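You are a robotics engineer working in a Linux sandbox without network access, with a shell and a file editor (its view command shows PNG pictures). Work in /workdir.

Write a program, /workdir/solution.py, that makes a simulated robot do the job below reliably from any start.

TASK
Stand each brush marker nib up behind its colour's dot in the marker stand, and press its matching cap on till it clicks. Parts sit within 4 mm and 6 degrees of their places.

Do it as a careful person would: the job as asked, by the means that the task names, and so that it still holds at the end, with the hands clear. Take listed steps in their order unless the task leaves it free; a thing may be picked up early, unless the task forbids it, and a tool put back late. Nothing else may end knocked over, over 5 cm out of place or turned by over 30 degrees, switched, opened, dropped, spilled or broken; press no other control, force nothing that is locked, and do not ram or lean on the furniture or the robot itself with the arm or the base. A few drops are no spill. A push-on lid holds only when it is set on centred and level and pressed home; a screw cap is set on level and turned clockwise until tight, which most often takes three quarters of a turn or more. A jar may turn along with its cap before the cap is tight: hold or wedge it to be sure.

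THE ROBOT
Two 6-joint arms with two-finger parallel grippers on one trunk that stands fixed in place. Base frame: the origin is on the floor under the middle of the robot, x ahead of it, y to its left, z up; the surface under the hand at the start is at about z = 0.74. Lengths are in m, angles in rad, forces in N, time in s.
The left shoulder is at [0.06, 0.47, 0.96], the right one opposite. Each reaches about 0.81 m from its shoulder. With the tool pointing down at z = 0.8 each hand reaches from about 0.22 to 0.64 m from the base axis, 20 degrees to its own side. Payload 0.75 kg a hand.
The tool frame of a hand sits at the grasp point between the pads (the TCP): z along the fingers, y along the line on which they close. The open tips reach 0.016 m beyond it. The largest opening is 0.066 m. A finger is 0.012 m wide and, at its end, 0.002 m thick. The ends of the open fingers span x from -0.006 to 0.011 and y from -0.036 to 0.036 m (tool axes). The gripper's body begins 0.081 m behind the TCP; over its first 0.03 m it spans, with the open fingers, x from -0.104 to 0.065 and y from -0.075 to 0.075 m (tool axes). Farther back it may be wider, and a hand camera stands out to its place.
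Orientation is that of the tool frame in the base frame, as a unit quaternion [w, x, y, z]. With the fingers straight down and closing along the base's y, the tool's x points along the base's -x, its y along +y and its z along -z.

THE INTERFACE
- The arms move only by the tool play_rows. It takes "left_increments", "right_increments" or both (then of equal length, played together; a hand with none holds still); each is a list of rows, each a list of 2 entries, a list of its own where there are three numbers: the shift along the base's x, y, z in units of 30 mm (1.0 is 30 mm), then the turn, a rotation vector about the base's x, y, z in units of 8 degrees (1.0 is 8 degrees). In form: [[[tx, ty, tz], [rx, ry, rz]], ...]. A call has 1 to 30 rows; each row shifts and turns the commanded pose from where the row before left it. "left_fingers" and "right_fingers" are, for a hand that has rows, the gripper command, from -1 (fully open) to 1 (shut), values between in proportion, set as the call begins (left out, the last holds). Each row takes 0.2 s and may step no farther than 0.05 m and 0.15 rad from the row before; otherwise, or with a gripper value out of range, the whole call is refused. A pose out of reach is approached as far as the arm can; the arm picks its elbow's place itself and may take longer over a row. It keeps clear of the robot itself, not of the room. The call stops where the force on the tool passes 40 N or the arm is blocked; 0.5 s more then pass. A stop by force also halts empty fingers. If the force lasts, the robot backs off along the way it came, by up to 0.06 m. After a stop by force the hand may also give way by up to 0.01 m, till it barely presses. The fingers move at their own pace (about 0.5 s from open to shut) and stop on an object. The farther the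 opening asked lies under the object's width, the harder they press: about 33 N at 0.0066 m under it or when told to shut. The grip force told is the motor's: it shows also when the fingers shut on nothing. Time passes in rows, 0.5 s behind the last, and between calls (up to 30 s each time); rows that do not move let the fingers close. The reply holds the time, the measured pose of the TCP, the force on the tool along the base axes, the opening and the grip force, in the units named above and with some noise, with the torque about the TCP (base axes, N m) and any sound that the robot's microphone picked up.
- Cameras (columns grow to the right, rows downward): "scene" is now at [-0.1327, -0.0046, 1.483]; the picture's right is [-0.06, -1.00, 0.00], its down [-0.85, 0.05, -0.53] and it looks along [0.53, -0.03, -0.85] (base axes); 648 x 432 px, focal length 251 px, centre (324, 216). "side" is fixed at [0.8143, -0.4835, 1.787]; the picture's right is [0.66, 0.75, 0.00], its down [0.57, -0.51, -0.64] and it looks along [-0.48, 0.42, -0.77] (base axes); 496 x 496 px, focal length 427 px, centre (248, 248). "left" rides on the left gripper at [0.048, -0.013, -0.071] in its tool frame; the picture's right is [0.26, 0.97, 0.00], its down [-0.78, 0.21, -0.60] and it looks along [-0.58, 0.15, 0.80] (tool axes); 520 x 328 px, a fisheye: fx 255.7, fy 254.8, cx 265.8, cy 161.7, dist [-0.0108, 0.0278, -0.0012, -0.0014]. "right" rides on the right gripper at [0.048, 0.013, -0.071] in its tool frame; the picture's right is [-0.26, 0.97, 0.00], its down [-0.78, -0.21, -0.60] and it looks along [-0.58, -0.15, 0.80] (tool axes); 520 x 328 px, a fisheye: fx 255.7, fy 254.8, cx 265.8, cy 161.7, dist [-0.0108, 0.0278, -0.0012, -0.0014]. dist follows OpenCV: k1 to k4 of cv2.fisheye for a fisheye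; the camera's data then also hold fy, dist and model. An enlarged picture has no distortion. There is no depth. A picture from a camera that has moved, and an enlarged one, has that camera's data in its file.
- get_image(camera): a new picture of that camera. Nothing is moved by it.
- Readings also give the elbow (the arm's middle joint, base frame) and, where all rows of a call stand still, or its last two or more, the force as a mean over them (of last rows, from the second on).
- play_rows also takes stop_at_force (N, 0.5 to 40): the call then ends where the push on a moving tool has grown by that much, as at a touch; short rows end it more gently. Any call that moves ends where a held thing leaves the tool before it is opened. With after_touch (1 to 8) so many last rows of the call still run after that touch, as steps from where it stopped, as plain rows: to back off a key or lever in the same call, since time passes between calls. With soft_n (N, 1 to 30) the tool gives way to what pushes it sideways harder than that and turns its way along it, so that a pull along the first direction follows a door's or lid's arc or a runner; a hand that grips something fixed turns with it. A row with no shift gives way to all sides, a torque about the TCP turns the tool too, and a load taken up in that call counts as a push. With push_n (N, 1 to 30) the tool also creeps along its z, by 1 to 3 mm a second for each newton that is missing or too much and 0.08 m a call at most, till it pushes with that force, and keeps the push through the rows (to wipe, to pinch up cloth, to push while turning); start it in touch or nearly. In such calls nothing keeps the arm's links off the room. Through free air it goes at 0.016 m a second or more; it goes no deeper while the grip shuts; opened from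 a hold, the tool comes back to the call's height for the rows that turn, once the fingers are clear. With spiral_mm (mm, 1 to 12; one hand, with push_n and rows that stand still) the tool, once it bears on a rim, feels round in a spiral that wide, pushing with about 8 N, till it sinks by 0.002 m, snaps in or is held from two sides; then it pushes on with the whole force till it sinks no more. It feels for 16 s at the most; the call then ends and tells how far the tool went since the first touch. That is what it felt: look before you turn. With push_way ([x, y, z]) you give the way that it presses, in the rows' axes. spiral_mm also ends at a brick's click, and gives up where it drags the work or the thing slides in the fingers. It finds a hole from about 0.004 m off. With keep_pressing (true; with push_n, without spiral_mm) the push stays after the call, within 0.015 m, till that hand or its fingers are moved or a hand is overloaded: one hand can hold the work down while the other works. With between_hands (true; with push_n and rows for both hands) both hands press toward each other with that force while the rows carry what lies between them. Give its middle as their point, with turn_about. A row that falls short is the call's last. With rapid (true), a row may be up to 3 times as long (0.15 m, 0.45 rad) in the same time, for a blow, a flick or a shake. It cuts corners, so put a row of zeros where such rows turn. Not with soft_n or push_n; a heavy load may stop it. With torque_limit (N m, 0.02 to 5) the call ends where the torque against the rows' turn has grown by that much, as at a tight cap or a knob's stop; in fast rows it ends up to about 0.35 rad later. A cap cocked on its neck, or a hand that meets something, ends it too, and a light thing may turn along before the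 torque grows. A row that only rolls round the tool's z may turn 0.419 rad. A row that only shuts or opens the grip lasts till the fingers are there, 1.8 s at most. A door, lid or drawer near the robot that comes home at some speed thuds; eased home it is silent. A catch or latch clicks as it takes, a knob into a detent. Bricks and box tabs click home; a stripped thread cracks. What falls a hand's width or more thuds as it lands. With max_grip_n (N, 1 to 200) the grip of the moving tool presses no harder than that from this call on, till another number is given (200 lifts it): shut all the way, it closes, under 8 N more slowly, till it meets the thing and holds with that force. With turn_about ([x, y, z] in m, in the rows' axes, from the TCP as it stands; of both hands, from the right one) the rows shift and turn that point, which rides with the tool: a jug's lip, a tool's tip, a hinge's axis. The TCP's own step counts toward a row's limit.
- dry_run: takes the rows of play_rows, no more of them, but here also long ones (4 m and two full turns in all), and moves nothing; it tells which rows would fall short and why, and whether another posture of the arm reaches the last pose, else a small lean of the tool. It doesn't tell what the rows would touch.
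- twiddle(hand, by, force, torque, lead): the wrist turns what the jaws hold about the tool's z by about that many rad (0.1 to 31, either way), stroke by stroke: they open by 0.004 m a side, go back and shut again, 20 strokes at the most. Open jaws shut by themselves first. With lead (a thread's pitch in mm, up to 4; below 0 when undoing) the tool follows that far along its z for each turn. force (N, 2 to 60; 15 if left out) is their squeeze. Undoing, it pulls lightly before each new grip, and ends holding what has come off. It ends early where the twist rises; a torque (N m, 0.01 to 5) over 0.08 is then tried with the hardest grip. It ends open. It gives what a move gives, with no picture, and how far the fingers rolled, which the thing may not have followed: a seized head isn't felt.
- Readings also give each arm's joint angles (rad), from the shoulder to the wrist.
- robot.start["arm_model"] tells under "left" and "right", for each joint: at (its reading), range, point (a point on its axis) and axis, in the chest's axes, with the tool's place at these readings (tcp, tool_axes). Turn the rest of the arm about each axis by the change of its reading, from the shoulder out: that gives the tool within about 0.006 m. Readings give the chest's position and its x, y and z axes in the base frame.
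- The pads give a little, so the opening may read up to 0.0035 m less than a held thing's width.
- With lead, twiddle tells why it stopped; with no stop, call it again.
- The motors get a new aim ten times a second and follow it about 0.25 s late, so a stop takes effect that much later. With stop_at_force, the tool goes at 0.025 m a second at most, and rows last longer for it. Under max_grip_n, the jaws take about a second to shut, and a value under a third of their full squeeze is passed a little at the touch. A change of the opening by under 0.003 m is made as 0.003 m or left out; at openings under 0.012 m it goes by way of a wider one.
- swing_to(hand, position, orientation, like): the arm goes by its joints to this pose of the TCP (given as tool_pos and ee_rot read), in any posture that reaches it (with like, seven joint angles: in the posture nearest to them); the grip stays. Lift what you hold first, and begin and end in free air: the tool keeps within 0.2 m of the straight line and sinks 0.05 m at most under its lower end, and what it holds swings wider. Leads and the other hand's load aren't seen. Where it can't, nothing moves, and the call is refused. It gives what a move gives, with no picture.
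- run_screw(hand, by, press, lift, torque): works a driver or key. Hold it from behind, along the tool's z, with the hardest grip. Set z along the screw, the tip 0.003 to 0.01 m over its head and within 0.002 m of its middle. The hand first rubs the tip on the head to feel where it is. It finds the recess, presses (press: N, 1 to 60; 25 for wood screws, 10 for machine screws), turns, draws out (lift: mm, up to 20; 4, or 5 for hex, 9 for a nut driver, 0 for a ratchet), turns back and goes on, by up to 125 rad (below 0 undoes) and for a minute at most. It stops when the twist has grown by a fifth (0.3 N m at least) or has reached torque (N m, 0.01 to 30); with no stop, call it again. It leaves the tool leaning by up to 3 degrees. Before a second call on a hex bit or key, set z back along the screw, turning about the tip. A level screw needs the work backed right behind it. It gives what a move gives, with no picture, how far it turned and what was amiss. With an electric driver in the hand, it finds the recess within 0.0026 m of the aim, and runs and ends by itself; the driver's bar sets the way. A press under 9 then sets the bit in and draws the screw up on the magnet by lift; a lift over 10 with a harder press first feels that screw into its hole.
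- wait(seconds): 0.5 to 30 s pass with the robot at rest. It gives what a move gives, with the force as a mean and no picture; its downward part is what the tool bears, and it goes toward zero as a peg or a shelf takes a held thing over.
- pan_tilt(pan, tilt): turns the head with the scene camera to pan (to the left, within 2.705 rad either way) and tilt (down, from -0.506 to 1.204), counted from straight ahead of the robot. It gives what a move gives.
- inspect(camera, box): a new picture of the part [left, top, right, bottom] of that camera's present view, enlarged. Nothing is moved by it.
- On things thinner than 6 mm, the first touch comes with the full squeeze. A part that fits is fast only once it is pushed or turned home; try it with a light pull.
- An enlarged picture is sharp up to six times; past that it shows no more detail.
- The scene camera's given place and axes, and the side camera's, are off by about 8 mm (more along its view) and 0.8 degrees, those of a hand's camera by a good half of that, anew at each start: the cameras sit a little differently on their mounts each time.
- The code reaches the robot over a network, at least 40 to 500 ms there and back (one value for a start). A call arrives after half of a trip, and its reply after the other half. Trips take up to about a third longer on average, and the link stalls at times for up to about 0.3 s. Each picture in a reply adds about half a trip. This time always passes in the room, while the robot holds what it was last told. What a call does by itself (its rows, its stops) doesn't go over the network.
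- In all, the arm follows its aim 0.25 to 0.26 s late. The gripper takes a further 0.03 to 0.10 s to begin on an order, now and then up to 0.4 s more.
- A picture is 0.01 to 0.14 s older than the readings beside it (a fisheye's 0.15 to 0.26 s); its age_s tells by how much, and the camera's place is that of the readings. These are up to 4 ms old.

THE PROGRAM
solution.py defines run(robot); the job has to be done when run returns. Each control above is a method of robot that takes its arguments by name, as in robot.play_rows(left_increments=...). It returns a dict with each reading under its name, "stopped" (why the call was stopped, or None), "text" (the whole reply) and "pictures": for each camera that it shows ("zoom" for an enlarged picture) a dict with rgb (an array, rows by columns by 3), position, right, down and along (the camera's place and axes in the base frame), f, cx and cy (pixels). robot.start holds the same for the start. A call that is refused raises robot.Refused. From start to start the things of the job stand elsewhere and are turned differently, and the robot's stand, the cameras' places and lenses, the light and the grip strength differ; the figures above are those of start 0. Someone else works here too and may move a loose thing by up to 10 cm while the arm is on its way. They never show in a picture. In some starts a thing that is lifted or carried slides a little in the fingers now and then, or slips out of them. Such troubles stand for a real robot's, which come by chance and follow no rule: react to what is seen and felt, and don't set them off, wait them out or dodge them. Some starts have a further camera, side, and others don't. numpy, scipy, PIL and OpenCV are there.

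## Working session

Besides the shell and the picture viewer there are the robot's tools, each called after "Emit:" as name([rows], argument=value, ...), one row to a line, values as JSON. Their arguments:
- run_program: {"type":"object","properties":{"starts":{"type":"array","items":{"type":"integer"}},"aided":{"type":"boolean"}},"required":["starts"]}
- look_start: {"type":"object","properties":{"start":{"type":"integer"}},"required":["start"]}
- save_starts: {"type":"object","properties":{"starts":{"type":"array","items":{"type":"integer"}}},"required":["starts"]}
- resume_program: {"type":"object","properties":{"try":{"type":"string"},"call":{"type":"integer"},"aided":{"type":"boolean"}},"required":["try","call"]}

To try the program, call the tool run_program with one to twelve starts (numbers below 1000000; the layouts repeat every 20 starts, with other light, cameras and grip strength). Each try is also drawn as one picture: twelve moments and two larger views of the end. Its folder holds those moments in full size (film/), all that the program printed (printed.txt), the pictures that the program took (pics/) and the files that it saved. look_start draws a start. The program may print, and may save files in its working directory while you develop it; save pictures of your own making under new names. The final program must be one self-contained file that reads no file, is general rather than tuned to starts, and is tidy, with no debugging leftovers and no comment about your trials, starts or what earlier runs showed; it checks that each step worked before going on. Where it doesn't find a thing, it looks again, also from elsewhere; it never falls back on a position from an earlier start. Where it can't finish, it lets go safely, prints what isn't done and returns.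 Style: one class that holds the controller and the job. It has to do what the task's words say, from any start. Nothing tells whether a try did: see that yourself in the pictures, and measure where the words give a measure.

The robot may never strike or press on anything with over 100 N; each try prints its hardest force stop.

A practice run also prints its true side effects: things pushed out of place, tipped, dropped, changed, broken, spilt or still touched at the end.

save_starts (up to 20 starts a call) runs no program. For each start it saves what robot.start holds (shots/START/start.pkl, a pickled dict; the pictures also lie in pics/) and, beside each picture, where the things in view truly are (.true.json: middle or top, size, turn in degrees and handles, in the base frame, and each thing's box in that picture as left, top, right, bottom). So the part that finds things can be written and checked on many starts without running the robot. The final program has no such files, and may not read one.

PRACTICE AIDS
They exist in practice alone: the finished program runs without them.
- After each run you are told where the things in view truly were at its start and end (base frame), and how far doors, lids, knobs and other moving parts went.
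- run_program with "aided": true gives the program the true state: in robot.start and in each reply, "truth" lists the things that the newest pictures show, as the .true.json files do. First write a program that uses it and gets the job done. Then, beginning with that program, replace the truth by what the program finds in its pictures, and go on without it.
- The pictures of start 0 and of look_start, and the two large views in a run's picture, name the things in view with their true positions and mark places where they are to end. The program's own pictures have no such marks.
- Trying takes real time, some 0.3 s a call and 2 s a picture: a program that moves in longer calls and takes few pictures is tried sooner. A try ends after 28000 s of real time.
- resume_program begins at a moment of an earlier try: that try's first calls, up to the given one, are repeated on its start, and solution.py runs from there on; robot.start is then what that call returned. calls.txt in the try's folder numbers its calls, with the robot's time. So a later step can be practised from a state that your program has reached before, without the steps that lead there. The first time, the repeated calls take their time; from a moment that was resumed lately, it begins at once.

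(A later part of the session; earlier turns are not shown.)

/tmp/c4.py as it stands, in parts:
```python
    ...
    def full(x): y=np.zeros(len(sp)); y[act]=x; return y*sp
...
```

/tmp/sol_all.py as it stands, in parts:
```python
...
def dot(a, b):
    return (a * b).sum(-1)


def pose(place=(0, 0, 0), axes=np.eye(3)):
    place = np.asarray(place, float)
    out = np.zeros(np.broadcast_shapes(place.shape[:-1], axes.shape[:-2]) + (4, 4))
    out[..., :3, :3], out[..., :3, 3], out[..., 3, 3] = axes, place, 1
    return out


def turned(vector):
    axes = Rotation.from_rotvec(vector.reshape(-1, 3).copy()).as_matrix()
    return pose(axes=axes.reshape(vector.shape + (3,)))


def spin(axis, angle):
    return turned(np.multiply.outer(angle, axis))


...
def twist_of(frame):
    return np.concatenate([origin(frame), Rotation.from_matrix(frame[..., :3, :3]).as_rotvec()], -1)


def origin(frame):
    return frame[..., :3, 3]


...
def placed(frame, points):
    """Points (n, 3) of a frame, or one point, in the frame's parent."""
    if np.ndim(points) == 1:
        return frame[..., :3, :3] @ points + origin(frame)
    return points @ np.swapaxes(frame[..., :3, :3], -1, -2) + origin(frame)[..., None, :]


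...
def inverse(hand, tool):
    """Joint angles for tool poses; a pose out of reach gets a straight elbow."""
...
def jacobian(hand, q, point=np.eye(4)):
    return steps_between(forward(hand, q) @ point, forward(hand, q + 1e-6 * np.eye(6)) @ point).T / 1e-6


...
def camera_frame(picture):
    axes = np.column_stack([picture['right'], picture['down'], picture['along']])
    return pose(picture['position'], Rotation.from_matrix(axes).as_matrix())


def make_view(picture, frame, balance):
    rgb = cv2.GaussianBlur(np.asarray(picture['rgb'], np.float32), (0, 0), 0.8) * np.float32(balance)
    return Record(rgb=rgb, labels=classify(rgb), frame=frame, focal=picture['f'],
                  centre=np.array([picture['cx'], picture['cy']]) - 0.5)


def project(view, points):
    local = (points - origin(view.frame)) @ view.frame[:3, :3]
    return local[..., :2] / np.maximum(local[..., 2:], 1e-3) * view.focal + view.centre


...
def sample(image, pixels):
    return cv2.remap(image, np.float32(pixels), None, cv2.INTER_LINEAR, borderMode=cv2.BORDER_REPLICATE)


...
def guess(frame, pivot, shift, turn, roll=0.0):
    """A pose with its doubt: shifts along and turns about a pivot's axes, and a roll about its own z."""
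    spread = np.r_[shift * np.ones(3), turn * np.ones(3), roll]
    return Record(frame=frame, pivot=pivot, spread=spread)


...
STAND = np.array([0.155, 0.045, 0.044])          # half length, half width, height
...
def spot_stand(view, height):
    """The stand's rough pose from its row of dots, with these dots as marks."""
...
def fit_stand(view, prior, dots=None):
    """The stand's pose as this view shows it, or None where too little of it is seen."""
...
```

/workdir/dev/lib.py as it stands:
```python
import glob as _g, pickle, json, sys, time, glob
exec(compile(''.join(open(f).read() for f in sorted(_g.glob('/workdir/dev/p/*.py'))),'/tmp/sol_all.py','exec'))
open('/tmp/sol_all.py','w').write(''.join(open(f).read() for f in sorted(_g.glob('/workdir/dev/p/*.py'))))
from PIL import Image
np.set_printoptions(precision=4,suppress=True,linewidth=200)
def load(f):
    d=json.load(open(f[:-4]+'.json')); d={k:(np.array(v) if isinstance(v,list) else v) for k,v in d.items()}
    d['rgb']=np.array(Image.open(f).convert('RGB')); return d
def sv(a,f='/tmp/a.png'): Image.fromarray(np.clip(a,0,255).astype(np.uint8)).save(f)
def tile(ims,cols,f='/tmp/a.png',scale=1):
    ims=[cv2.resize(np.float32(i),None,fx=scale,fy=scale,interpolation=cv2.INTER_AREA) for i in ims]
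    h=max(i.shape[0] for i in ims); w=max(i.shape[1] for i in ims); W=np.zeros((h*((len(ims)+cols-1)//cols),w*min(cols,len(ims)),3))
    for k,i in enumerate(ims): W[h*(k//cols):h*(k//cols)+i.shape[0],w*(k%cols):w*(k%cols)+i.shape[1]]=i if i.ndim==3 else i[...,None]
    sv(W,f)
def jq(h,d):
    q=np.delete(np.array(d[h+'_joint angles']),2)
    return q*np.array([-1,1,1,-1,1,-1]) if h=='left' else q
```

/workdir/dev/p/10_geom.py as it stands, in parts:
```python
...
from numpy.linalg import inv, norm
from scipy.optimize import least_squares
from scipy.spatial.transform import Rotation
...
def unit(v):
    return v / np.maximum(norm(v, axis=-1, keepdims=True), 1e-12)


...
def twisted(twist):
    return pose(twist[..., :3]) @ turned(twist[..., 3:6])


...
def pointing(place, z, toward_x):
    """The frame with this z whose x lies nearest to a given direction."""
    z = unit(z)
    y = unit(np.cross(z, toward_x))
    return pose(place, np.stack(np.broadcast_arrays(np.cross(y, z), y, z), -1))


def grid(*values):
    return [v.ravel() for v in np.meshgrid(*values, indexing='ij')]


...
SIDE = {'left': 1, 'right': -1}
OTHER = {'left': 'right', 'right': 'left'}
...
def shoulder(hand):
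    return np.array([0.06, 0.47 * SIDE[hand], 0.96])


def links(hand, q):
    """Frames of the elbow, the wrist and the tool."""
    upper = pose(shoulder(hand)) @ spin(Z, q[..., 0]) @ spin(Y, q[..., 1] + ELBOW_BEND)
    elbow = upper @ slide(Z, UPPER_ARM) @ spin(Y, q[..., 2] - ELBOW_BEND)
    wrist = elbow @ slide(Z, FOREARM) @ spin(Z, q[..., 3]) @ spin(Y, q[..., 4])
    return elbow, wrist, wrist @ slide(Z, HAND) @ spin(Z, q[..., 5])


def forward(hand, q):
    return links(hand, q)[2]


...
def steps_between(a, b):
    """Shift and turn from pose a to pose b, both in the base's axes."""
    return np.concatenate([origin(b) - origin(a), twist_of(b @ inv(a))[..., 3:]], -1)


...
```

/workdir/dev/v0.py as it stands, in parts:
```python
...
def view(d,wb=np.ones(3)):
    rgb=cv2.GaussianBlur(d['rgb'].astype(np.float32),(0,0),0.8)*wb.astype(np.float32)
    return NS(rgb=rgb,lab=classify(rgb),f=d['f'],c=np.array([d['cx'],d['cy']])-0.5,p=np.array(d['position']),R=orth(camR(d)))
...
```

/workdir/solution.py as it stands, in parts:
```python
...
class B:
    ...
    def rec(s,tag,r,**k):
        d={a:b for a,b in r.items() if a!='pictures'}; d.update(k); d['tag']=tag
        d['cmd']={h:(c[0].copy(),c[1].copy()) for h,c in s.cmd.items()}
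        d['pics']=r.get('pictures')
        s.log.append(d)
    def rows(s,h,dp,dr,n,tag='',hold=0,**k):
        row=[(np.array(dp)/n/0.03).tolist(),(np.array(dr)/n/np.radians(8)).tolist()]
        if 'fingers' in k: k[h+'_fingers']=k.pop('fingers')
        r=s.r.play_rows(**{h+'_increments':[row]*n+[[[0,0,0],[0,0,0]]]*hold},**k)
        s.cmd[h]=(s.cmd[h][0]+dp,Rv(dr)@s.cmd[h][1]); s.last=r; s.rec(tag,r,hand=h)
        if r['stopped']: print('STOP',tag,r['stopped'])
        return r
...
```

View /tmp/a.png

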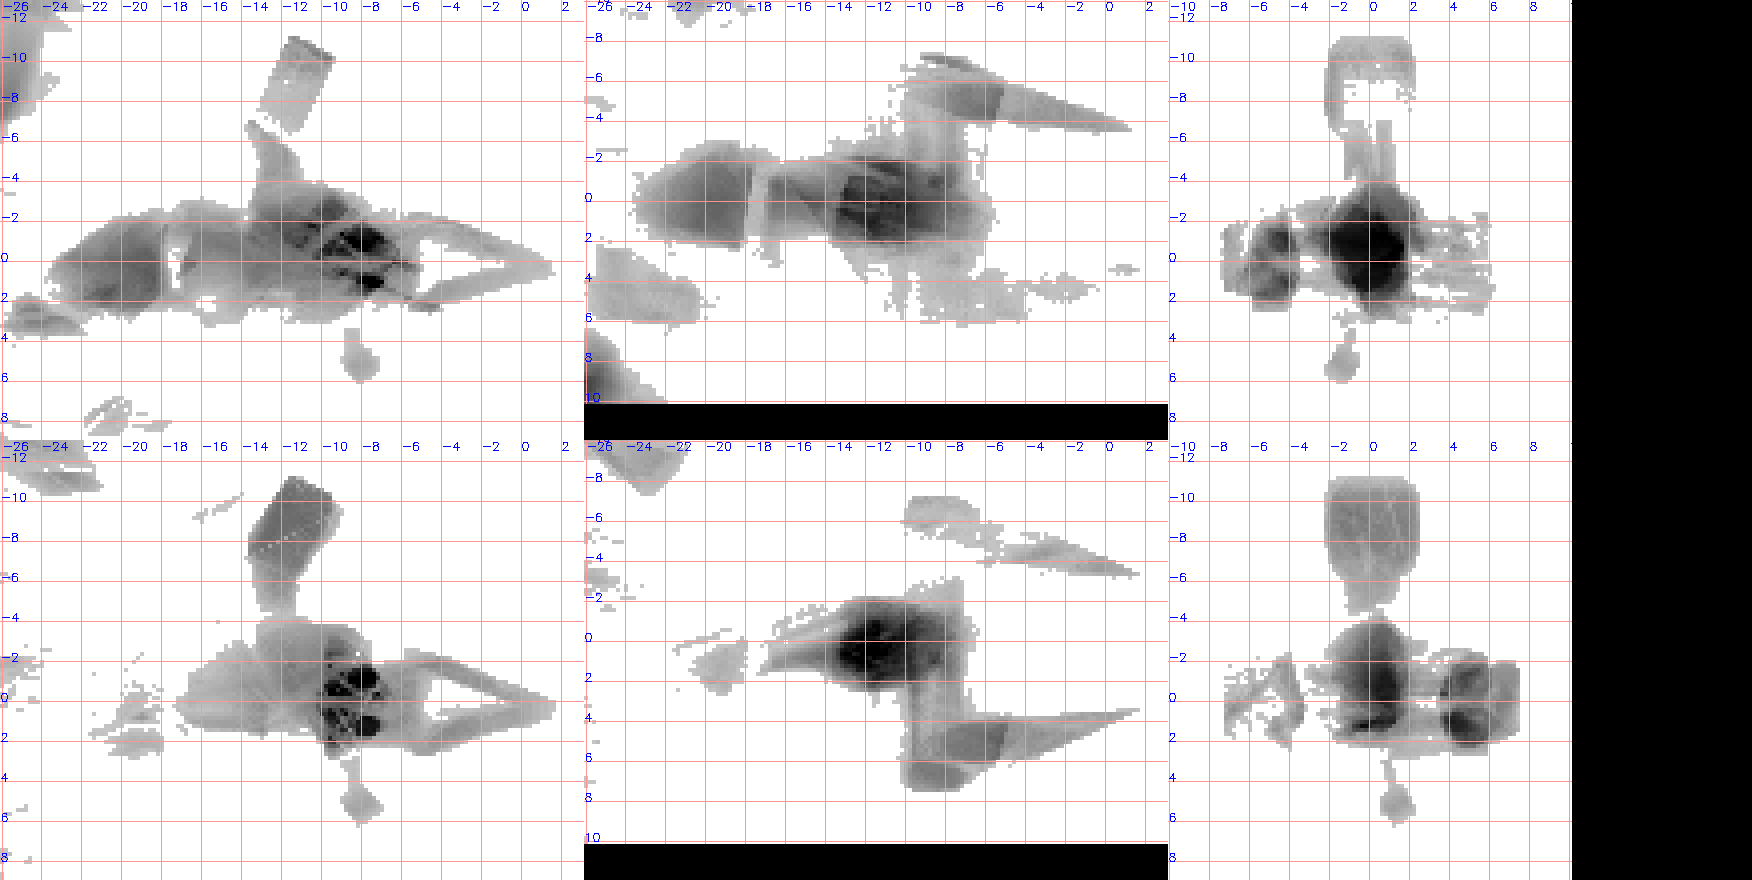

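```bash
cd /tmp; cat > /tmp/c6.py <<'E'
from c2 import *
np.set_printoptions(precision=1)
for n in A:
  L=pickle.load(open(f'/workdir/runs/006_start{n}/log.pkl','rb'))
  for h in SIDE:
    E=[e for e in L if e['tag']=='cal' and e['cam']==h]
    C=np.array([pose(*e['cmd'][h]) for e in E]); q=np.array([jq(h,e['state']) for e in E]); dq=np.diff(q,axis=0); C=C[1:]; q=q[1:]; ok=abs(dq)>.04; sg=np.sign(dq)
    G=np.array([jacobian(h,k,pose([0,0,-.12]))[2] for k in q])
    def res(x): return (((inverse(h,pose(x[:3])@C@turned(x[3:6]))-q)-sg*(x[6:12]+x[18:24]*abs(G))-G*x[12:18])*ok)
    s=least_squares(lambda x:np.r_[res(x).ravel(),x*.02],np.zeros(24)); x=s.x*1e3
    print(n,h[0],'off',x[:6],'lag',x[6:12],'load',x[19:23],'grav',x[13:17],'rms',res(s.x).std(0)*1e3)
E
python3 c6.py
```

```text
0 l off [  0.8   0.    5.9   7.1 -16.3   3.7] lag [ 4.5  1.8 -2.1  1.7  2.1  5.3] load [ 20.6  32.1  10.9 -22. ] grav [42.8 30.2 98.4 92.2] rms [2.3 2.7 3.8 1.5 2.8 2.8]
0 r off [  1.6   1.1  11.4 -20.  -15.7   1.2] lag [ 4.4 -7.2 17.3  3.   2.3  5.8] load [ 42.7 -28.2 -46.4 -56.1] grav [ 38.4  42.2 146.8  32.9] rms [2.6 2.7 3.8 3.2 3.1 4.1]
1 l off [  0.6  -0.7   7.5  10.2 -21.1   0.2] lag [ 4.1  0.  14.6  2.2  0.4  4.6] load [ 24.  -25.9  28.8  69.6] grav [39.  34.  64.9 89.3] rms [1.9 4.  6.  3.1 4.3 4.5]
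1 r off [ -0.2   0.5  11.  -23.1 -14.9   0.8] lag [ 2.9 -7.  32.8  3.8  0.9  7.8] load [ 38.  -84.5 -90.8  81.8] grav [ 39.6  34.4 167.9 106.7] rms [2.5 3.3 4.7 4.1 3.  5.9]
2 l off [ -0.2   0.    6.9   2.2 -19.6   2.4] lag [ 3.3 -4.7  5.5  2.1  2.2  5.9] load [  36.7    5.6   29.9 -100.9] grav [ 40.   36.9 138.7 147. ] rms [2.7 3.3 4.7 3.  3.5 4.3]
2 r off [  0.8   0.8  13.3 -26.  -13.2  -2.2] lag [ 3.2  0.2 32.8  2.1  3.   6.3] load [ 24.2 -79.1  24.4 -71. ] grav [ 34.   48.  101.1  17.6] rms [2.3 3.  4.2 3.1 3.1 3.8]
5 l off [  0.6  -0.5   5.6  11.  -14.3  -1.6] lag [ 2.3  1.2 -3.6  1.4 -0.4  4.1] load [20.3 34.2 22.5 56.2] grav [ 34.5  49.1 108.5  32.1] rms [2.8 3.8 7.5 4.2 4.8 4.9]
5 r off [  0.7   0.4  12.8 -23.5 -14.3   1.4] lag [ 3.9 -0.4  3.   3.1  2.5  4.2] load [  24.2   16.3  -39.1 -131.9] grav [ 42.2  33.4 146.4 126. ] rms [3.2 4.5 7.1 4.5 4.9 6.1]
7 l off [  0.    0.3   7.4  15.9 -14.6  -0.4] lag [3.8 9.  3.5 1.7 1.2 5.1] load [ 4.3  4.1 13.4 19. ] grav [42.5 24.7 95.6 86.2] rms [2.9 3.1 5.7 3.6 4.9 5.1]
7 r off [  0.5   0.   12.  -21.5 -15.4   1.5] lag [ 3.3  1.6 -8.2  0.3 -0.5  3.6] load [ 21.5  54.5  97.1 109.8] grav [42.3 31.3 88.3 10.6] rms [2.6 3.2 4.4 4.2 2.4 4.1]
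16 l off [  0.2   0.2   6.6  -0.3 -18.7   0.7] lag [ 4.5 -1.8  3.2  2.4  0.2  4.9] load [28.5 19.2 19.2 -4.2] grav [ 47.2  25.8 107.   87.8] rms [2.  1.9 2.6 3.1 2.4 3.6]
16 r off [ -0.    0.9  13.6 -28.4 -10.9  -1.4] lag [ 4.   3.7 35.9 -0.5  1.6  4.4] load [ 16.3 -95.6  96.6  19. ] grav [ 43.7  28.8 109.5  21. ] rms [1.6 2.1 2.6 3.  2.  3.5]
```

```bash
cd /workdir; python3 - <<'E'
import sys; sys.path.insert(0,'dev')
from lib import *
T=[]
for n in (0,5):
    a=load(f'runs/006_start{n}/pics/000_side.png'); b=load(sorted(glob.glob(f'runs/006_start{n}/pics/*_scene.png'))[1])
    T+=[cv2.resize(a['rgb'],None,fx=1.5,fy=1.5,interpolation=2),cv2.resize(b['rgb'],None,fx=1.5,fy=1.5,interpolation=2)]
tile(T,2)
E
```

```text
(no output)
```

View /tmp/a.png

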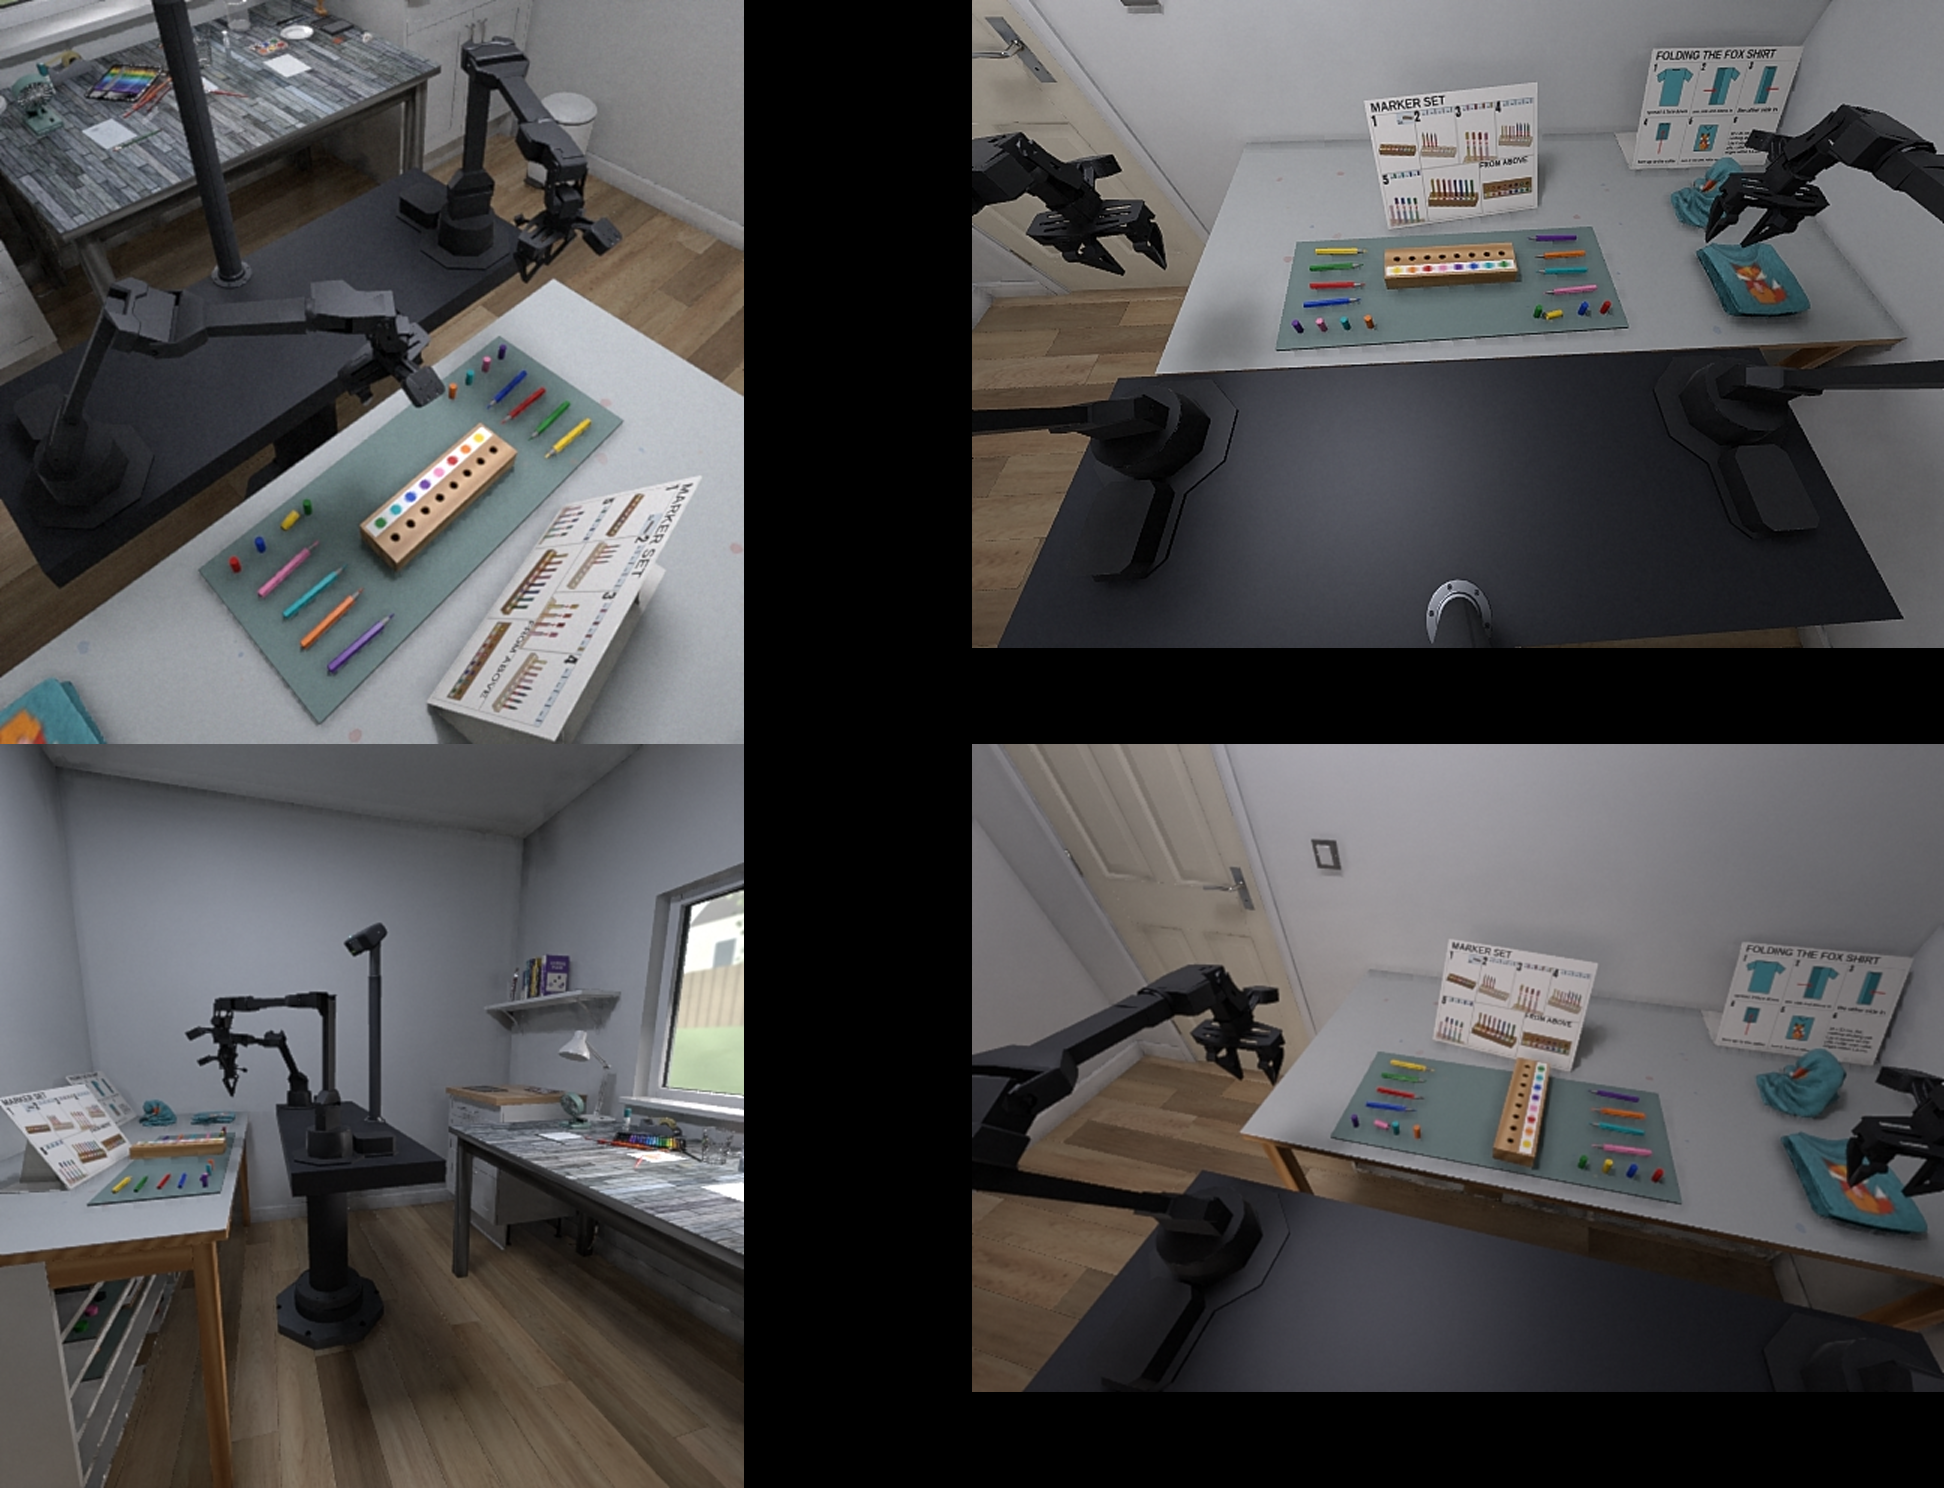

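```bash
cd /workdir; cat > dev/p/15_body.py <<'E'
JOINT_LOW = np.array([-2.0, -1.6, 0.45, -2.9, 0.22, -2.9])
JOINT_HIGH = np.array([2.0, 1.17, 2.75, 2.9, 2.08, 2.9])
JOINT_LAG = np.array([0.005, 0.014, 0.011, 0.003, 0.004, 0.005])    # how far friction keeps a joint behind
WIDEST = 0.066

# Balls (x, y, z, radius) that fill the gripper, in tool axes; a finger's y counts from its pad.
FINGER_BALLS = np.array([(0.002 + x * s, y, z, r) for s in (-1, 1) for x, y, z, r in (
    (0.003, 0.002, 0.013, 0.003), (0.004, 0.003, 0.003, 0.005), (0.007, 0.006, -0.010, 0.007),
    (0.010, 0.011, -0.027, 0.009), (0.013, 0.016, -0.047, 0.013), (0.011, 0.022, -0.068, 0.017),
    (0.009, 0.025, -0.089, 0.019))])
BODY_BALLS = np.array([(x, y * s, z, r) for x, y, z, r in (
    (-0.002, 0.036, -0.092, 0.028), (-0.005, 0, -0.100, 0.036), (-0.008, 0, -0.130, 0.037),
    (0, 0, -0.165, 0.038), (0, 0, -0.200, 0.042), (-0.055, 0, -0.126, 0.021),
    (-0.079, 0.009, -0.121, 0.022), (-0.097, 0.011, -0.111, 0.020), (0.051, 0.013, -0.080, 0.015))
    for s in ((-1, 1) if y else (1,))])


def gripper_balls(gap):
    finger = FINGER_BALLS + [0, gap / 2, 0, 0]
    return np.concatenate([finger, finger * [1, -1, 1, 1], BODY_BALLS])


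def box_distance(points, middle, half):
    beyond = abs(points - middle) - half
    return norm(np.maximum(beyond, 0), axis=-1) + np.minimum(beyond.max(-1), 0)


def rod_distance(points, start, end):
    along = np.clip((points - start) @ (end - start) / dot(end - start, end - start), 0, 1)
    return norm(points - start - along[..., None] * (end - start), axis=-1)


def joint_room(q):
    """How far a posture is from the nearest joint limit; negative beyond it."""
    return np.minimum(q - JOINT_LOW, JOINT_HIGH - q).min(-1)


E
cat > dev/p/25_mat.py <<'E'
def find_mat(view, stand):
    """Frame and half size of the mat: the patch that has the tint seen round the stand."""
    cell, size = 0.004, (200, 360)
    corner = origin(stand) - [0.4, 0.72, STAND[2]]
    points = corner + np.stack([*np.indices(size), np.zeros(size)], -1) * cell
    rgb = np.log(cv2.GaussianBlur(sample(view.rgb, project(view, points)), (0, 0), 1) + 1)
    tint = rgb[..., 1] - rgb[..., 0]
    distance = box_distance(placed(inv(stand), points), 0, STAND)
    ring = (distance > 0.02) & (distance < 0.08)
    alike = (abs(tint - np.median(tint[ring])) < 0.07) & (abs(rgb - np.median(rgb[ring], 0)).max(-1) < 0.6)
    patches = cv2.connectedComponents(cv2.morphologyEx(np.uint8(alike), cv2.MORPH_OPEN, np.ones((4, 4))))[1]
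    beside = np.isin(patches, patches[distance < 0.03]) & (patches > 0)
    middle, sides, angle = cv2.minAreaRect(np.float32(np.argwhere(beside)))
    quarters = round(angle / 90)
    frame = pose(corner + np.r_[middle, 0] * cell) @ spin(Z, np.radians(angle - 90 * quarters))
    return frame, np.roll(sides, quarters) * cell / 2


E
python3 - <<'E'
import sys; sys.path.insert(0,'dev')
from lib import *
for n in range(20):
    p=load(f'shots/{n}/pics/000_scene.png'); v=make_view(p,camera_frame(p),np.ones(3))
    T=json.load(open(f'shots/{n}/pics/000_scene.true.json')); T=T if isinstance(T,list) else list(T.values())[0]
    t={k['name']:k for k in T}; s=t['marker stand']; st=pose(np.array(s['centre'])+[0,0,.022])@spin(Z,np.radians(s['yaw']))
    f,h=find_mat(v,st); print(n,origin(f)[:2],h*2,round(twist_of(f)[5],3),placed(inv(f),np.array(t['yellow brush marker']['centre']))[:2],placed(inv(f),origin(st))[:2])
E
```

```text
Traceback (most recent call last):
  File "<stdin>", line 6, in <module>
TypeError: 'float' object is not iterable
```

```bash
cd /workdir; head -c 300 shots/0/pics/000_scene.true.json; cat >> dev/lib.py <<'E'
def truths(n):
    T={}
    for f in glob.glob(f'/workdir/shots/{n}/pics/*.true.json'):
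        for k in [v for v in json.load(open(f)).values() if isinstance(v,list)][0]: T[k['name']]=k
    return T
E
python3 - <<'E'
import sys; sys.path.insert(0,'dev')
from lib import *
print()
for n in range(20):
    p=load(f'shots/{n}/pics/000_scene.png'); v=make_view(p,camera_frame(p),np.ones(3))
    t=truths(n); s=t['marker stand']; st=pose(np.array(s['centre'])+[0,0,.022])@spin(Z,np.radians(s['yaw']))
    f,h=find_mat(v,st); print(n,origin(f)[:2],h*2,round(twist_of(f)[5],3),placed(inv(f),np.array(t['yellow brush marker']['centre']))[:2],placed(inv(f),origin(st))[:2])
E
```

```text
{"time_s": 0.0, "things": [{"name": "marker stand", "centre": [0.467, -0.017, 0.77], "size": [0.31, 0.09, 0.044], "yaw": -89.0, "tilt": 0, "foot_top_z": [0.748, 0.792], "box": [275, 162, 364, 193]}, {"name": "yellow brush marker", "centre": [0.542, 0.256, 0.754], "size": [0.012, 0.014, 0.132], "yaw"
0 [ 0.4539 -0.0188] [0.327  0.8002] 0.013 [0.0917 0.2736] [0.0131 0.0016]
1 [ 0.5019 -0.0291] [0.3303 0.8065] -0.016 [0.1018 0.2608] [ 0.0181 -0.0016]
2 [0.3793 0.0119] [0.3092 0.7643] 0.008 [0.1198 0.2682] [ 0.0237 -0.006 ]
3 [ 0.3829 -0.0079] [0.328  0.7924] 0.029 [0.1147 0.2657] [0.0254 0.0112]
4 [ 0.434 -0.003] [0.32  0.784] 0.0 [0.105 0.277] [0.028 0.004]
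5 [0.5216 0.0618] [0.3326 0.7983] 0.023 [0.1183 0.2596] [ 0.017  -0.0582]
6 [0.4765 0.0811] [0.3224 0.7936] -0.01 [0.1178 0.2561] [ 0.019  -0.0479]
7 [ 0.501 -0.044] [0.3307 0.8038] 0.035 [0.0975 0.2688] [ 0.0149 -0.0025]
8 [ 0.3883 -0.066 ] [0.3238 0.7863] 0.008 [0.1139 0.2861] [ 0.0314 -0.0402]
9 [ 0.436 -0.09 ] [0.328 0.804] 0.0 [0.115 0.271] [0.028 0.022]
10 [0.4886 0.0801] [0.3219 0.7899] -0.032 [0.1041 0.2594] [ 0.0279 -0.0132]
11 [ 0.5327 -0.0646] [0.3245 0.7934] -0.018 [0.1124 0.2777] [0.0312 0.0062]
12 [ 0.405 -0.085] [0.328 0.796] 0.0 [0.09  0.267] [0.012 0.03 ]
13 [ 0.4665 -0.0348] [0.3279 0.7926] -0.01 [0.0809 0.2626] [-0.0006  0.0108]
14 [ 0.4308 -0.0707] [0.3238 0.7941] 0.009 [0.1085 0.2537] [0.0205 0.0355]
15 [0.558  0.0401] [0.3334 0.8077] -0.017 [0.0916 0.2615] [ 0.0082 -0.009 ]
16 [0.4448 0.0444] [0.3297 0.8045] 0.042 [0.1073 0.2644] [0.0095 0.0302]
17 [0.4783 0.0026] [0.3147 0.778 ] -0.015 [0.1207 0.2672] [ 0.0357 -0.0021]
18 [ 0.4944 -0.02  ] [0.3283 0.8008] 0.015 [0.0947 0.2766] [0.0127 0.0058]
19 [0.5412 0.0245] [0.3266 0.7947] -0.012 [0.1059 0.2478] [ 0.027  -0.0242]
```

```bash
cd /workdir; cat > dev/p/40_ctrl.py <<'E'
# ---------------------------------------------------------------- the robot at work

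class Job:
    """The controller of both arms and their cameras, and the job done with them."""

    def __init__(self, robot):
        self.robot = robot
        self.reading = robot.start
        self.random = np.random.default_rng(0)
        self.cameras = {name: Record(picture=robot.start['pictures'][name], fix=np.eye(4), balance=np.ones(3))
                        for name in ('scene', *SIDE)}
        self.arms = {}
        for hand in SIDE:
            tool = forward(hand, self.joints(hand))
            self.arms[hand] = Record(
                aim=tool, bias=np.zeros(6), gap=WIDEST, load=None, base=np.eye(4), offsets=np.zeros(6),
                mount=inv(tool) @ camera_frame(self.cameras[hand].picture))
        self.stand = self.mat = self.mat_size = None
        self.things = []

    # ------------------------------------------------------------ where the arms are

    def joints(self, hand):
        q = np.delete(self.reading[hand + '_joint angles'], 2)
        return q * np.where([1, 0, 0, 1, 0, 1], -SIDE[hand], 1)

    def tool(self, hand, q=None):
        arm = self.arms[hand]
        return arm.base @ forward(hand, (self.joints(hand) if q is None else q) + arm.offsets)

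    def posture(self, hand, tool):
        arm = self.arms[hand]
        return inverse(hand, inv(arm.base) @ tool) - arm.offsets

    def balls(self, hand, q, gap, load=None):
        """Middles and radii of balls that fill an arm and what it holds."""
        arm = self.arms[hand]
        elbow, _, tool = links(hand, q + arm.offsets)
        balls = gripper_balls(gap)
        if load is not None:
            balls = np.concatenate([balls, load_balls(load)])
        forearm = np.outer(np.arange(6) * 0.05, Z)
        middles = np.concatenate([placed(arm.base @ tool, balls[:, :3]), placed(arm.base @ elbow, forearm)], -2)
        return middles, np.r_[balls[:, 3], np.full(6, 0.042)]

    # ------------------------------------------------------------ free room

    @property
    def floor(self):
        return self.stand[2, 3] - STAND[2]

    def room(self, points, ignore=()):
        """Distance from points to the furniture, the stand and the things, but not to the mat."""
        over_mat = placed(inv(self.mat), points)
        card = np.maximum(0.87 * (self.mat_size[0] - over_mat[..., 0]) + 0.5 * over_mat[..., 2],
                          np.maximum(abs(over_mat[..., 1]) - 0.26, over_mat[..., 2] - 0.28))
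        distances = [card, box_distance(placed(inv(self.stand), points), -STAND[2] * Z, STAND),
                     box_distance(points, np.array([-0.11, 0, 0.6]), np.array([0.3, 0.6, 0.235]))]
        distances += [rod_distance(points, shoulder(hand) - Z, shoulder(hand)) - 0.08 for hand in SIDE]
        distances += [rod_distance(points, *core(thing)) - thing.shape.radius for thing in self.things
                      if thing.frame is not None and thing.state != 'held' and thing.name not in ignore]
        return np.min(distances, 0)

    def clearance(self, hand, q, gap=None, load=None, ignore=(), alone=False):
        """The least room round an arm in each of these postures."""
        middles, radii = self.balls(hand, q, self.arms[hand].gap if gap is None else gap, load)
        room = np.minimum(self.room(middles, ignore), middles[..., 2] - self.floor)
        if not alone:
            other = OTHER[hand]
            elbow, wrist, tool = links(other, self.joints(other))
            for start, end, radius in ((origin(elbow), origin(wrist), 0.07),
                                       (placed(tool, -0.06 * Z), placed(tool, -0.13 * Z), 0.14)):
                room = np.minimum(room, rod_distance(middles, start, end) - radius)
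        return (room - radii).min(-1)

    def route(self, hand, goal, margin):
        """Postures that lead to the goal with room to spare: a lazily checked road map."""
        start, load = self.joints(hand), self.arms[hand].load
        ends = self.tool(hand, np.array([start, goal]))
        tight = self.clearance(hand, np.array([start, goal]), load=load) - 0.002
        between = start + np.outer(np.r_[[0] * 4, [1] * 4, self.random.uniform(-0.2, 1.2, 90).clip(0, 1)], goal - start)
        shifts = np.concatenate([np.outer([0.03, 0.06, 0.1, 0.15] * 2, Z),
                                 self.random.uniform([-0.14, -0.12, 0], [0.05, 0.12, 0.2], (90, 3))])
        stops = self.posture(hand, pose(shifts) @ self.tool(hand, between))
        raised = between[8:40] - np.outer(self.random.uniform(0.1, 0.7, 32), np.eye(6)[1])
        stops = np.concatenate([stops, raised])
        nodes = np.concatenate([[start, goal], stops[joint_room(stops) > 0]])
        places = origin(self.tool(hand, nodes))
        cost = 0.03 + norm(places[:, None] - places, axis=-1) + 0.08 * norm(nodes[:, None] - nodes, axis=-1)
        free = set()
        for _ in range(600):
            before = dijkstra(cost, indices=1, return_predecessors=True)[1]
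            if before[0] < 0:
                break
            path = [0]
            while path[-1] != 1:
                path.append(before[path[-1]])
            for a, b in set(zip(path, path[1:])) - free:
                q = subdivided(hand, nodes[[a, b]], 0.008, 0.06)
                away = norm(origin(self.tool(hand, q))[:, None] - origin(ends), axis=-1)
                if (self.clearance(hand, q, load=load) < np.minimum(margin, (tight + 0.1 * away).min(1))).any():
                    cost[a, b] = cost[b, a] = np.inf
                    break
                free.add((a, b))
            else:
                return nodes[path]
        raise RuntimeError('no free way for the %s arm' % hand)

    # ------------------------------------------------------------ moving

    def play(self, hand, aims, gap=None, **options):
        """Send joint aims, one a row; a stop is raised as an error."""
        arm = self.arms[hand]
        if gap is not None:
            options[hand + '_fingers'] = 1 - 2 * gap / WIDEST
        for first in range(0, len(aims), 30):
            poses = np.concatenate([[arm.aim], forward(hand, aims[first:first + 30])])
            rows = steps_between(poses[:-1], poses[1:]).reshape(-1, 2, 3) / [[0.03], [np.radians(8)]]
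            self.reading = self.robot.play_rows(**{hand + '_increments': rows.tolist()}, **options)
            arm.aim, arm.gap = poses[-1], self.reading[hand + '_finger_gap']
            if self.reading['stopped']:
                arm.aim = forward(hand, self.joints(hand) + arm.bias)
                raise RuntimeError(self.reading['stopped'])

    def follow(self, hand, aims, shift, turn, rest=1, **options):
        path = subdivided(hand, np.concatenate([[inverse(hand, self.arms[hand].aim)], aims]), shift, turn)
        self.play(hand, np.concatenate([path] + [path[-1:]] * rest), **options)

    def travel(self, hand, goal, margin=0.02, **options):
        self.follow(hand, self.route(hand, goal, margin)[1:] + self.arms[hand].bias, 0.035, 0.125, 2, **options)

    def set_gap(self, hand, gap, rows=3, **options):
        self.play(hand, np.tile(inverse(hand, self.arms[hand].aim), (rows, 1)), gap, **options)

    # ------------------------------------------------------------ looking

    def eye(self, name, picture=None):
        """The true pose of a camera."""
        camera = self.cameras[name]
        if name == 'scene':
            return camera_frame(camera.picture) @ camera.fix
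        mount = self.arms[name].mount
        return self.tool(name, picture and inverse(name, camera_frame(picture) @ inv(mount))) @ mount @ camera.fix

    def pixels(self, name, points):
        picture, local = self.cameras[name].picture, placed(inv(self.eye(name)), points)
        angle = np.arctan2(norm(local[..., :2], axis=-1, keepdims=True), local[..., 2:])
        spread = np.tan(np.minimum(angle, 1.4)) if name == 'scene' else angle
        return unit(local[..., :2]) * spread * picture['f'] + [picture['cx'], picture['cy']]

    def look(self, name, points, margin=0.0):
        """An enlarged view of what lies within the margin of these points; None if that is out of sight."""
        camera = self.cameras[name]
        size = np.array(camera.picture['rgb'].shape[1::-1])
        pixels = self.pixels(name, np.reshape(points, (-1, 1, 3)) + margin * np.r_[np.eye(3), -np.eye(3)])
        low, high = pixels.min((0, 1)).clip(0, size), pixels.max((0, 1)).clip(0, size)
        if (high - low).min() < 4:
            return None
        grow = np.maximum(size / 6 - (high - low), 0) / 2
        box = np.r_[(low - grow).clip(0, size), (high + grow).clip(0, size)]
        picture = self.robot.inspect(camera=name, box=box.tolist())['pictures']['zoom']
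        return make_view(picture, self.eye(name, picture), camera.balance)

    def vantages(self, hand, target, distances, elevations, count=1500):
        """Postures, drawn at random, from which the hand's camera sees the target past the fingers."""
        distance, elevation = self.random.uniform(*distances, count), self.random.uniform(*elevations, count)
        back = placed(spin(Z, self.random.uniform(-np.pi, np.pi, count)) @ spin(Y, -elevation), X)
        eyes = pointing(target + back * distance[:, None], -back, self.random.normal(size=(count, 3)))
        sight = pointing(origin(self.arms[hand].mount), np.array([-0.3, 0.08 * SIDE[hand], 0.95]), X)
        q = self.posture(hand, eyes @ inv(sight))
        return q[joint_room(q) > 0.12]

    def stand_corners(self):
        return placed(self.stand, STAND * [[-1, -1, 0], [-1, 1, 0], [1, -1, 0], [1, 1, 0]])

    def sight_stand(self, name, shift, turn):
        """The stand as a camera sees it, if that camera's pose is off by about so much."""
        view = self.look(name, self.stand_corners(), 0.01 + shift)
        dots = view and spot_stand(view, self.stand[2, 3])
        fit = dots and fit_stand(view, guess(self.stand, view.frame, shift, turn), dots)
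        return fit and Record(view=view, seen=inv(view.frame) @ fit.frame, covariance=fit.covariance)

    # ------------------------------------------------------------ getting ready

    def rest_posture(self, hand):
        return inverse(hand, pointing([0.33, 0.53 * SIDE[hand], 1.02], np.array([0.45, -0.7 * SIDE[hand], -0.55]), -Z))

    def survey(self):
        for hand in SIDE:
            self.follow(hand, [self.rest_posture(hand)], 0.035, 0.125)
        view = self.look('scene', np.column_stack(grid([0.2, 0.8], [-0.35, 0.35], [0.79])))
        self.stand = spot_stand(view, 0.745 + STAND[2]).frame
        self.mat, self.mat_size = find_mat(self.look('scene', origin(self.stand) + np.column_stack(grid([-0.3, 0.3], [-0.6, 0.6], [-0.04]))), self.stand)

    def calibrate(self):
        """Find the errors of the joints and the cameras' mounts from views of the stand."""
        shots = {hand: [] for hand in SIDE}
        for hand in SIDE:
            q = self.vantages(hand, origin(self.stand), (0.17, 0.36), (0.5, 1.4), 4000)
            q = q[(abs(q[:, 3]) < 1.7) & (self.clearance(hand, q) > 0.05)]
            for goal in tour(self.joints(hand), spread_out(q, 10)):
                self.travel(hand, goal, 0.04)
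                shot = self.sight_stand(hand, 0.02, 0.08)
                if shot:
                    shot.q = self.joints(hand)
                    shots[hand].append(shot)
            self.travel(hand, self.rest_posture(hand), 0.04)
        self.stand, errors, misfit = adjust(shots, {hand: arm.mount for hand, arm in self.arms.items()}, self.stand)
        for hand, arm in self.arms.items():
            arm.base, arm.offsets, self.cameras[hand].fix = errors[hand]
        shot = self.sight_stand('scene', 0.012, 0.02)
        self.cameras['scene'].fix = inv(camera_frame(self.cameras['scene'].picture)) @ self.stand @ inv(shot.seen)
        return misfit

E
cat >> dev/p/15_body.py <<'E'
def subdivided(hand, corners, shift, turn):
    """Postures along straight joint moves, so close that the tool steps no farther than told."""
    path = []
    for a, b in zip(corners, corners[1:]):
        tools = forward(hand, np.linspace(a, b, 13))
        sizes = norm(steps_between(tools[:-1], tools[1:]).reshape(-1, 2, 3), axis=-1) / [shift, turn]
        path.append(np.linspace(a, b, int(max(12 * sizes.max(), abs(b - a).max() / (1.5 * turn))) + 2)[1:])
    return np.concatenate(path)


def spread_out(postures, count):
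    """A few postures that differ as much as can be."""
    scaled, chosen = postures / postures.std(0), [0]
    while len(chosen) < count:
        chosen.append(norm(scaled[:, None] - scaled[chosen], axis=-1).min(1).argmax())
    return postures[chosen]


def tour(start, postures):
    """The postures in an order that always goes to the nearest one next."""
    left = list(postures)
    while left:
        start = left.pop(int(norm(np.array(left) - start, axis=1).argmin()))
        yield start


E
cat > dev/p/27_cal.py <<'E'
def adjust(shots, mounts, stand):
    """The stand's pose and each arm's errors (base, joints, camera) that best explain the shots."""
    per_arm = np.r_[0.004, 0.004, 0.002, 0.005, 0.005, 0.001, 0.03, 0.012, 0.012, 0.08, 0.03, 0.06,
                    0.004, 0.004, 0.006, 0.008, 0.008, 0.008]
    spread = np.r_[0.03, 0.03, 0.01, 0.1, per_arm, per_arm]

    def weight(hand, shot):
        axes = (forward(hand, shot.q) @ mounts[hand])[:3, :3]
        jitter = 0.0006 * np.kron(np.eye(2), axes.T) @ jacobian(hand, shot.q, mounts[hand])
        return inv(np.linalg.cholesky(jitter @ jitter.T + 2 * shot.covariance + 1e-8 * np.eye(6)))

    data = {hand: [np.array(column) for column in zip(*[(s.q, inv(s.seen), weight(hand, s)) for s in shots[hand]])]
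            for hand in SIDE}

    def unpack(x):
        x = x * spread
        return stand @ pose(x[:3]) @ spin(Z, x[3]), {
            hand: (pose(shoulder(hand)) @ twisted(base) @ pose(-shoulder(hand)), offsets, twisted(camera))
            for hand, (base, offsets, camera) in zip(SIDE, x[4:].reshape(2, 3, 6))}

    def misfits(x):
        frame, errors = unpack(x)
        out = [x]
        for hand, (q, eyes, weights) in data.items():
            base, offsets, fix = errors[hand]
            miss = twist_of(inv(base @ forward(hand, q + offsets) @ mounts[hand] @ fix) @ frame @ eyes)
            out.append((weights @ miss[..., None]).ravel())
        return np.concatenate(out)

    result = least_squares(misfits, least_squares(misfits, 0 * spread).x, loss='cauchy', f_scale=3)
    return *unpack(result.x), np.percentile(abs(result.fun[len(spread):]), 80)


E
sed -i 's/^from scipy.optimize import least_squares/&\nfrom scipy.sparse.csgraph import dijkstra/' dev/p/10_geom.py
cat > dev/x1.py <<'E'
import pickle,time
np.set_printoptions(precision=1,suppress=True,linewidth=200)
def run(robot):
    j=Job(robot); t=time.process_time(); j.survey(); print('misfit',j.calibrate(),j.reading['time'],time.process_time()-t,origin(j.stand)*1e3)
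    pickle.dump({k:v for k,v in j.__dict__.items() if k!='robot'},open('state.pkl','wb'))
    h='left'; log=[]
    T=pointing(origin(j.stand)+[-0.03,0.06,0.12],np.array([.7,-.5,-.5]),Z); q=j.posture(h,T); j.travel(h,q)
    D=np.array([8,22,18,7,9,8])*1e-3
    for s in np.r_[np.linspace(0,2,11),np.linspace(2,-2,21),np.linspace(-2,2,21)]:
        j.play(h,(q+s*D)[None]); log.append((s*D,j.joints(h)-q))
    for i in range(3):
        for s in (-1.5,-2,-2.2,-2.4,0,0.8,1.2,1.4,1.6,1.8):
            d=2*D; d[i]=s*D[i]; j.play(h,(q+d)[None].repeat(2,0)); log.append((d,j.joints(h)-q))
    pickle.dump(log,open('log.pkl','wb'))
E
cat > dev/mk.sh <<'E'
#!/bin/bash
cd /workdir; cat dev/p/*.py "$@" > solution.py; python3 -m py_compile solution.py && wc -l solution.py
E
chmod +x dev/mk.sh; dev/mk.sh dev/x1.py; python3 -c "
import sys; sys.path.insert(0,'dev')
from lib import *
j=Job(Record(start=pickle.load(open('shots/0/start.pkl','rb')))); print(j.rest_posture('left'),j.rest_posture('right'),j.joints('left'),j.joints('right'))
for h in SIDE: print(origin(forward(h,np.linspace(j.joints(h),j.rest_posture(h),5))))"
```

```text
651 solution.py
[ 0.8386 -0.1908  2.2311 -0.937   1.5178  2.1037] [-0.8386 -0.1908  2.2311  0.937   1.5178 -2.1037] [-0.464 -0.066  1.749 -0.     1.48  -0.464] [ 0.974  0.597  0.981 -0.002  1.587  0.967]
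[[0.3582 0.3208 1.03  ]
 [0.352  0.3827 1.0114]
 [0.3428 0.4321 1.0047]
 [0.3365 0.4779 1.0085]
 [0.33   0.53   1.02  ]]
[[ 0.3488 -0.0457  0.9728]
 [ 0.4238 -0.2082  0.9835]
 [ 0.4249 -0.3551  0.9969]
 [ 0.3834 -0.4621  1.0103]
 [ 0.33   -0.53    1.02  ]]
```

Emit:
run_program(starts=[0], aided=true)

```text
start 0: the program ran to its end; ended at 200 s after 135 calls; force stops 0; side effects: none; picture: runs/007_start0/film.png
truly, at the start (base frame, m): marker stand middle [0.467, -0.017, 0.77], turned -89.0 degrees; yellow brush marker middle [0.542, 0.256, 0.754], turned 112.0 degrees; orange brush marker middle [0.502, -0.296, 0.754], turned 69.0 degrees; red brush marker middle [0.434, 0.253, 0.754], turned 113.0 degrees; pink brush marker middle [0.39, -0.298, 0.754], turned 71.0 degrees; purple brush marker middle [0.562, -0.286, 0.754], turned 66.0 degrees; blue brush marker middle [0.384, 0.26, 0.754], turned 117.0 degrees; teal brush marker middle [0.45, -0.289, 0.754], turned 67.0 degrees; green brush marker middle [0.492, 0.262, 0.754], turned 115.0 degrees; yellow marker cap middle [0.322, -0.249, 0.756], turned -71.0 degrees; orange marker cap middle [0.318, 0.169, 0.765], turned 91.0 degrees; red marker cap middle [0.33, -0.366, 0.765], turned 91.0 degrees; pink marker cap middle [0.315, 0.273, 0.765], turned 91.0 degrees; purple marker cap middle [0.314, 0.325, 0.765], turned 91.0 degrees; blue marker cap middle [0.329, -0.314, 0.765], turned 91.0 degrees; teal marker cap middle [0.317, 0.221, 0.765], turned 91.0 degrees
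truly, at the end (base frame, m): marker stand middle [0.467, -0.017, 0.77], turned -89.0 degrees; yellow brush marker middle [0.542, 0.256, 0.754], turned 112.0 degrees; orange brush marker middle [0.502, -0.296, 0.754], turned 69.0 degrees; red brush marker middle [0.434, 0.253, 0.754], turned 113.0 degrees; pink brush marker middle [0.39, -0.298, 0.754], turned 71.0 degrees; purple brush marker middle [0.562, -0.286, 0.754], turned 66.0 degrees; blue brush marker middle [0.384, 0.26, 0.754], turned 117.0 degrees; teal brush marker middle [0.45, -0.289, 0.754], turned 67.0 degrees; green brush marker middle [0.492, 0.262, 0.754], turned 115.0 degrees; yellow marker cap middle [0.322, -0.249, 0.756], turned -71.0 degrees; orange marker cap middle [0.318, 0.169, 0.765], turned 91.0 degrees; red marker cap middle [0.33, -0.366, 0.765], turned 91.0 degrees; pink marker cap middle [0.315, 0.273, 0.765], turned 91.0 degrees; purple marker cap middle [0.314, 0.325, 0.765], turned 91.0 degrees; blue marker cap middle [0.329, -0.314, 0.765], turned 91.0 degrees; teal marker cap middle [0.317, 0.221, 0.765], turned 91.0 degrees
misfit 1.0510665295370039 115.2 2.091432028 [472.4 -14.1 792.3]
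```

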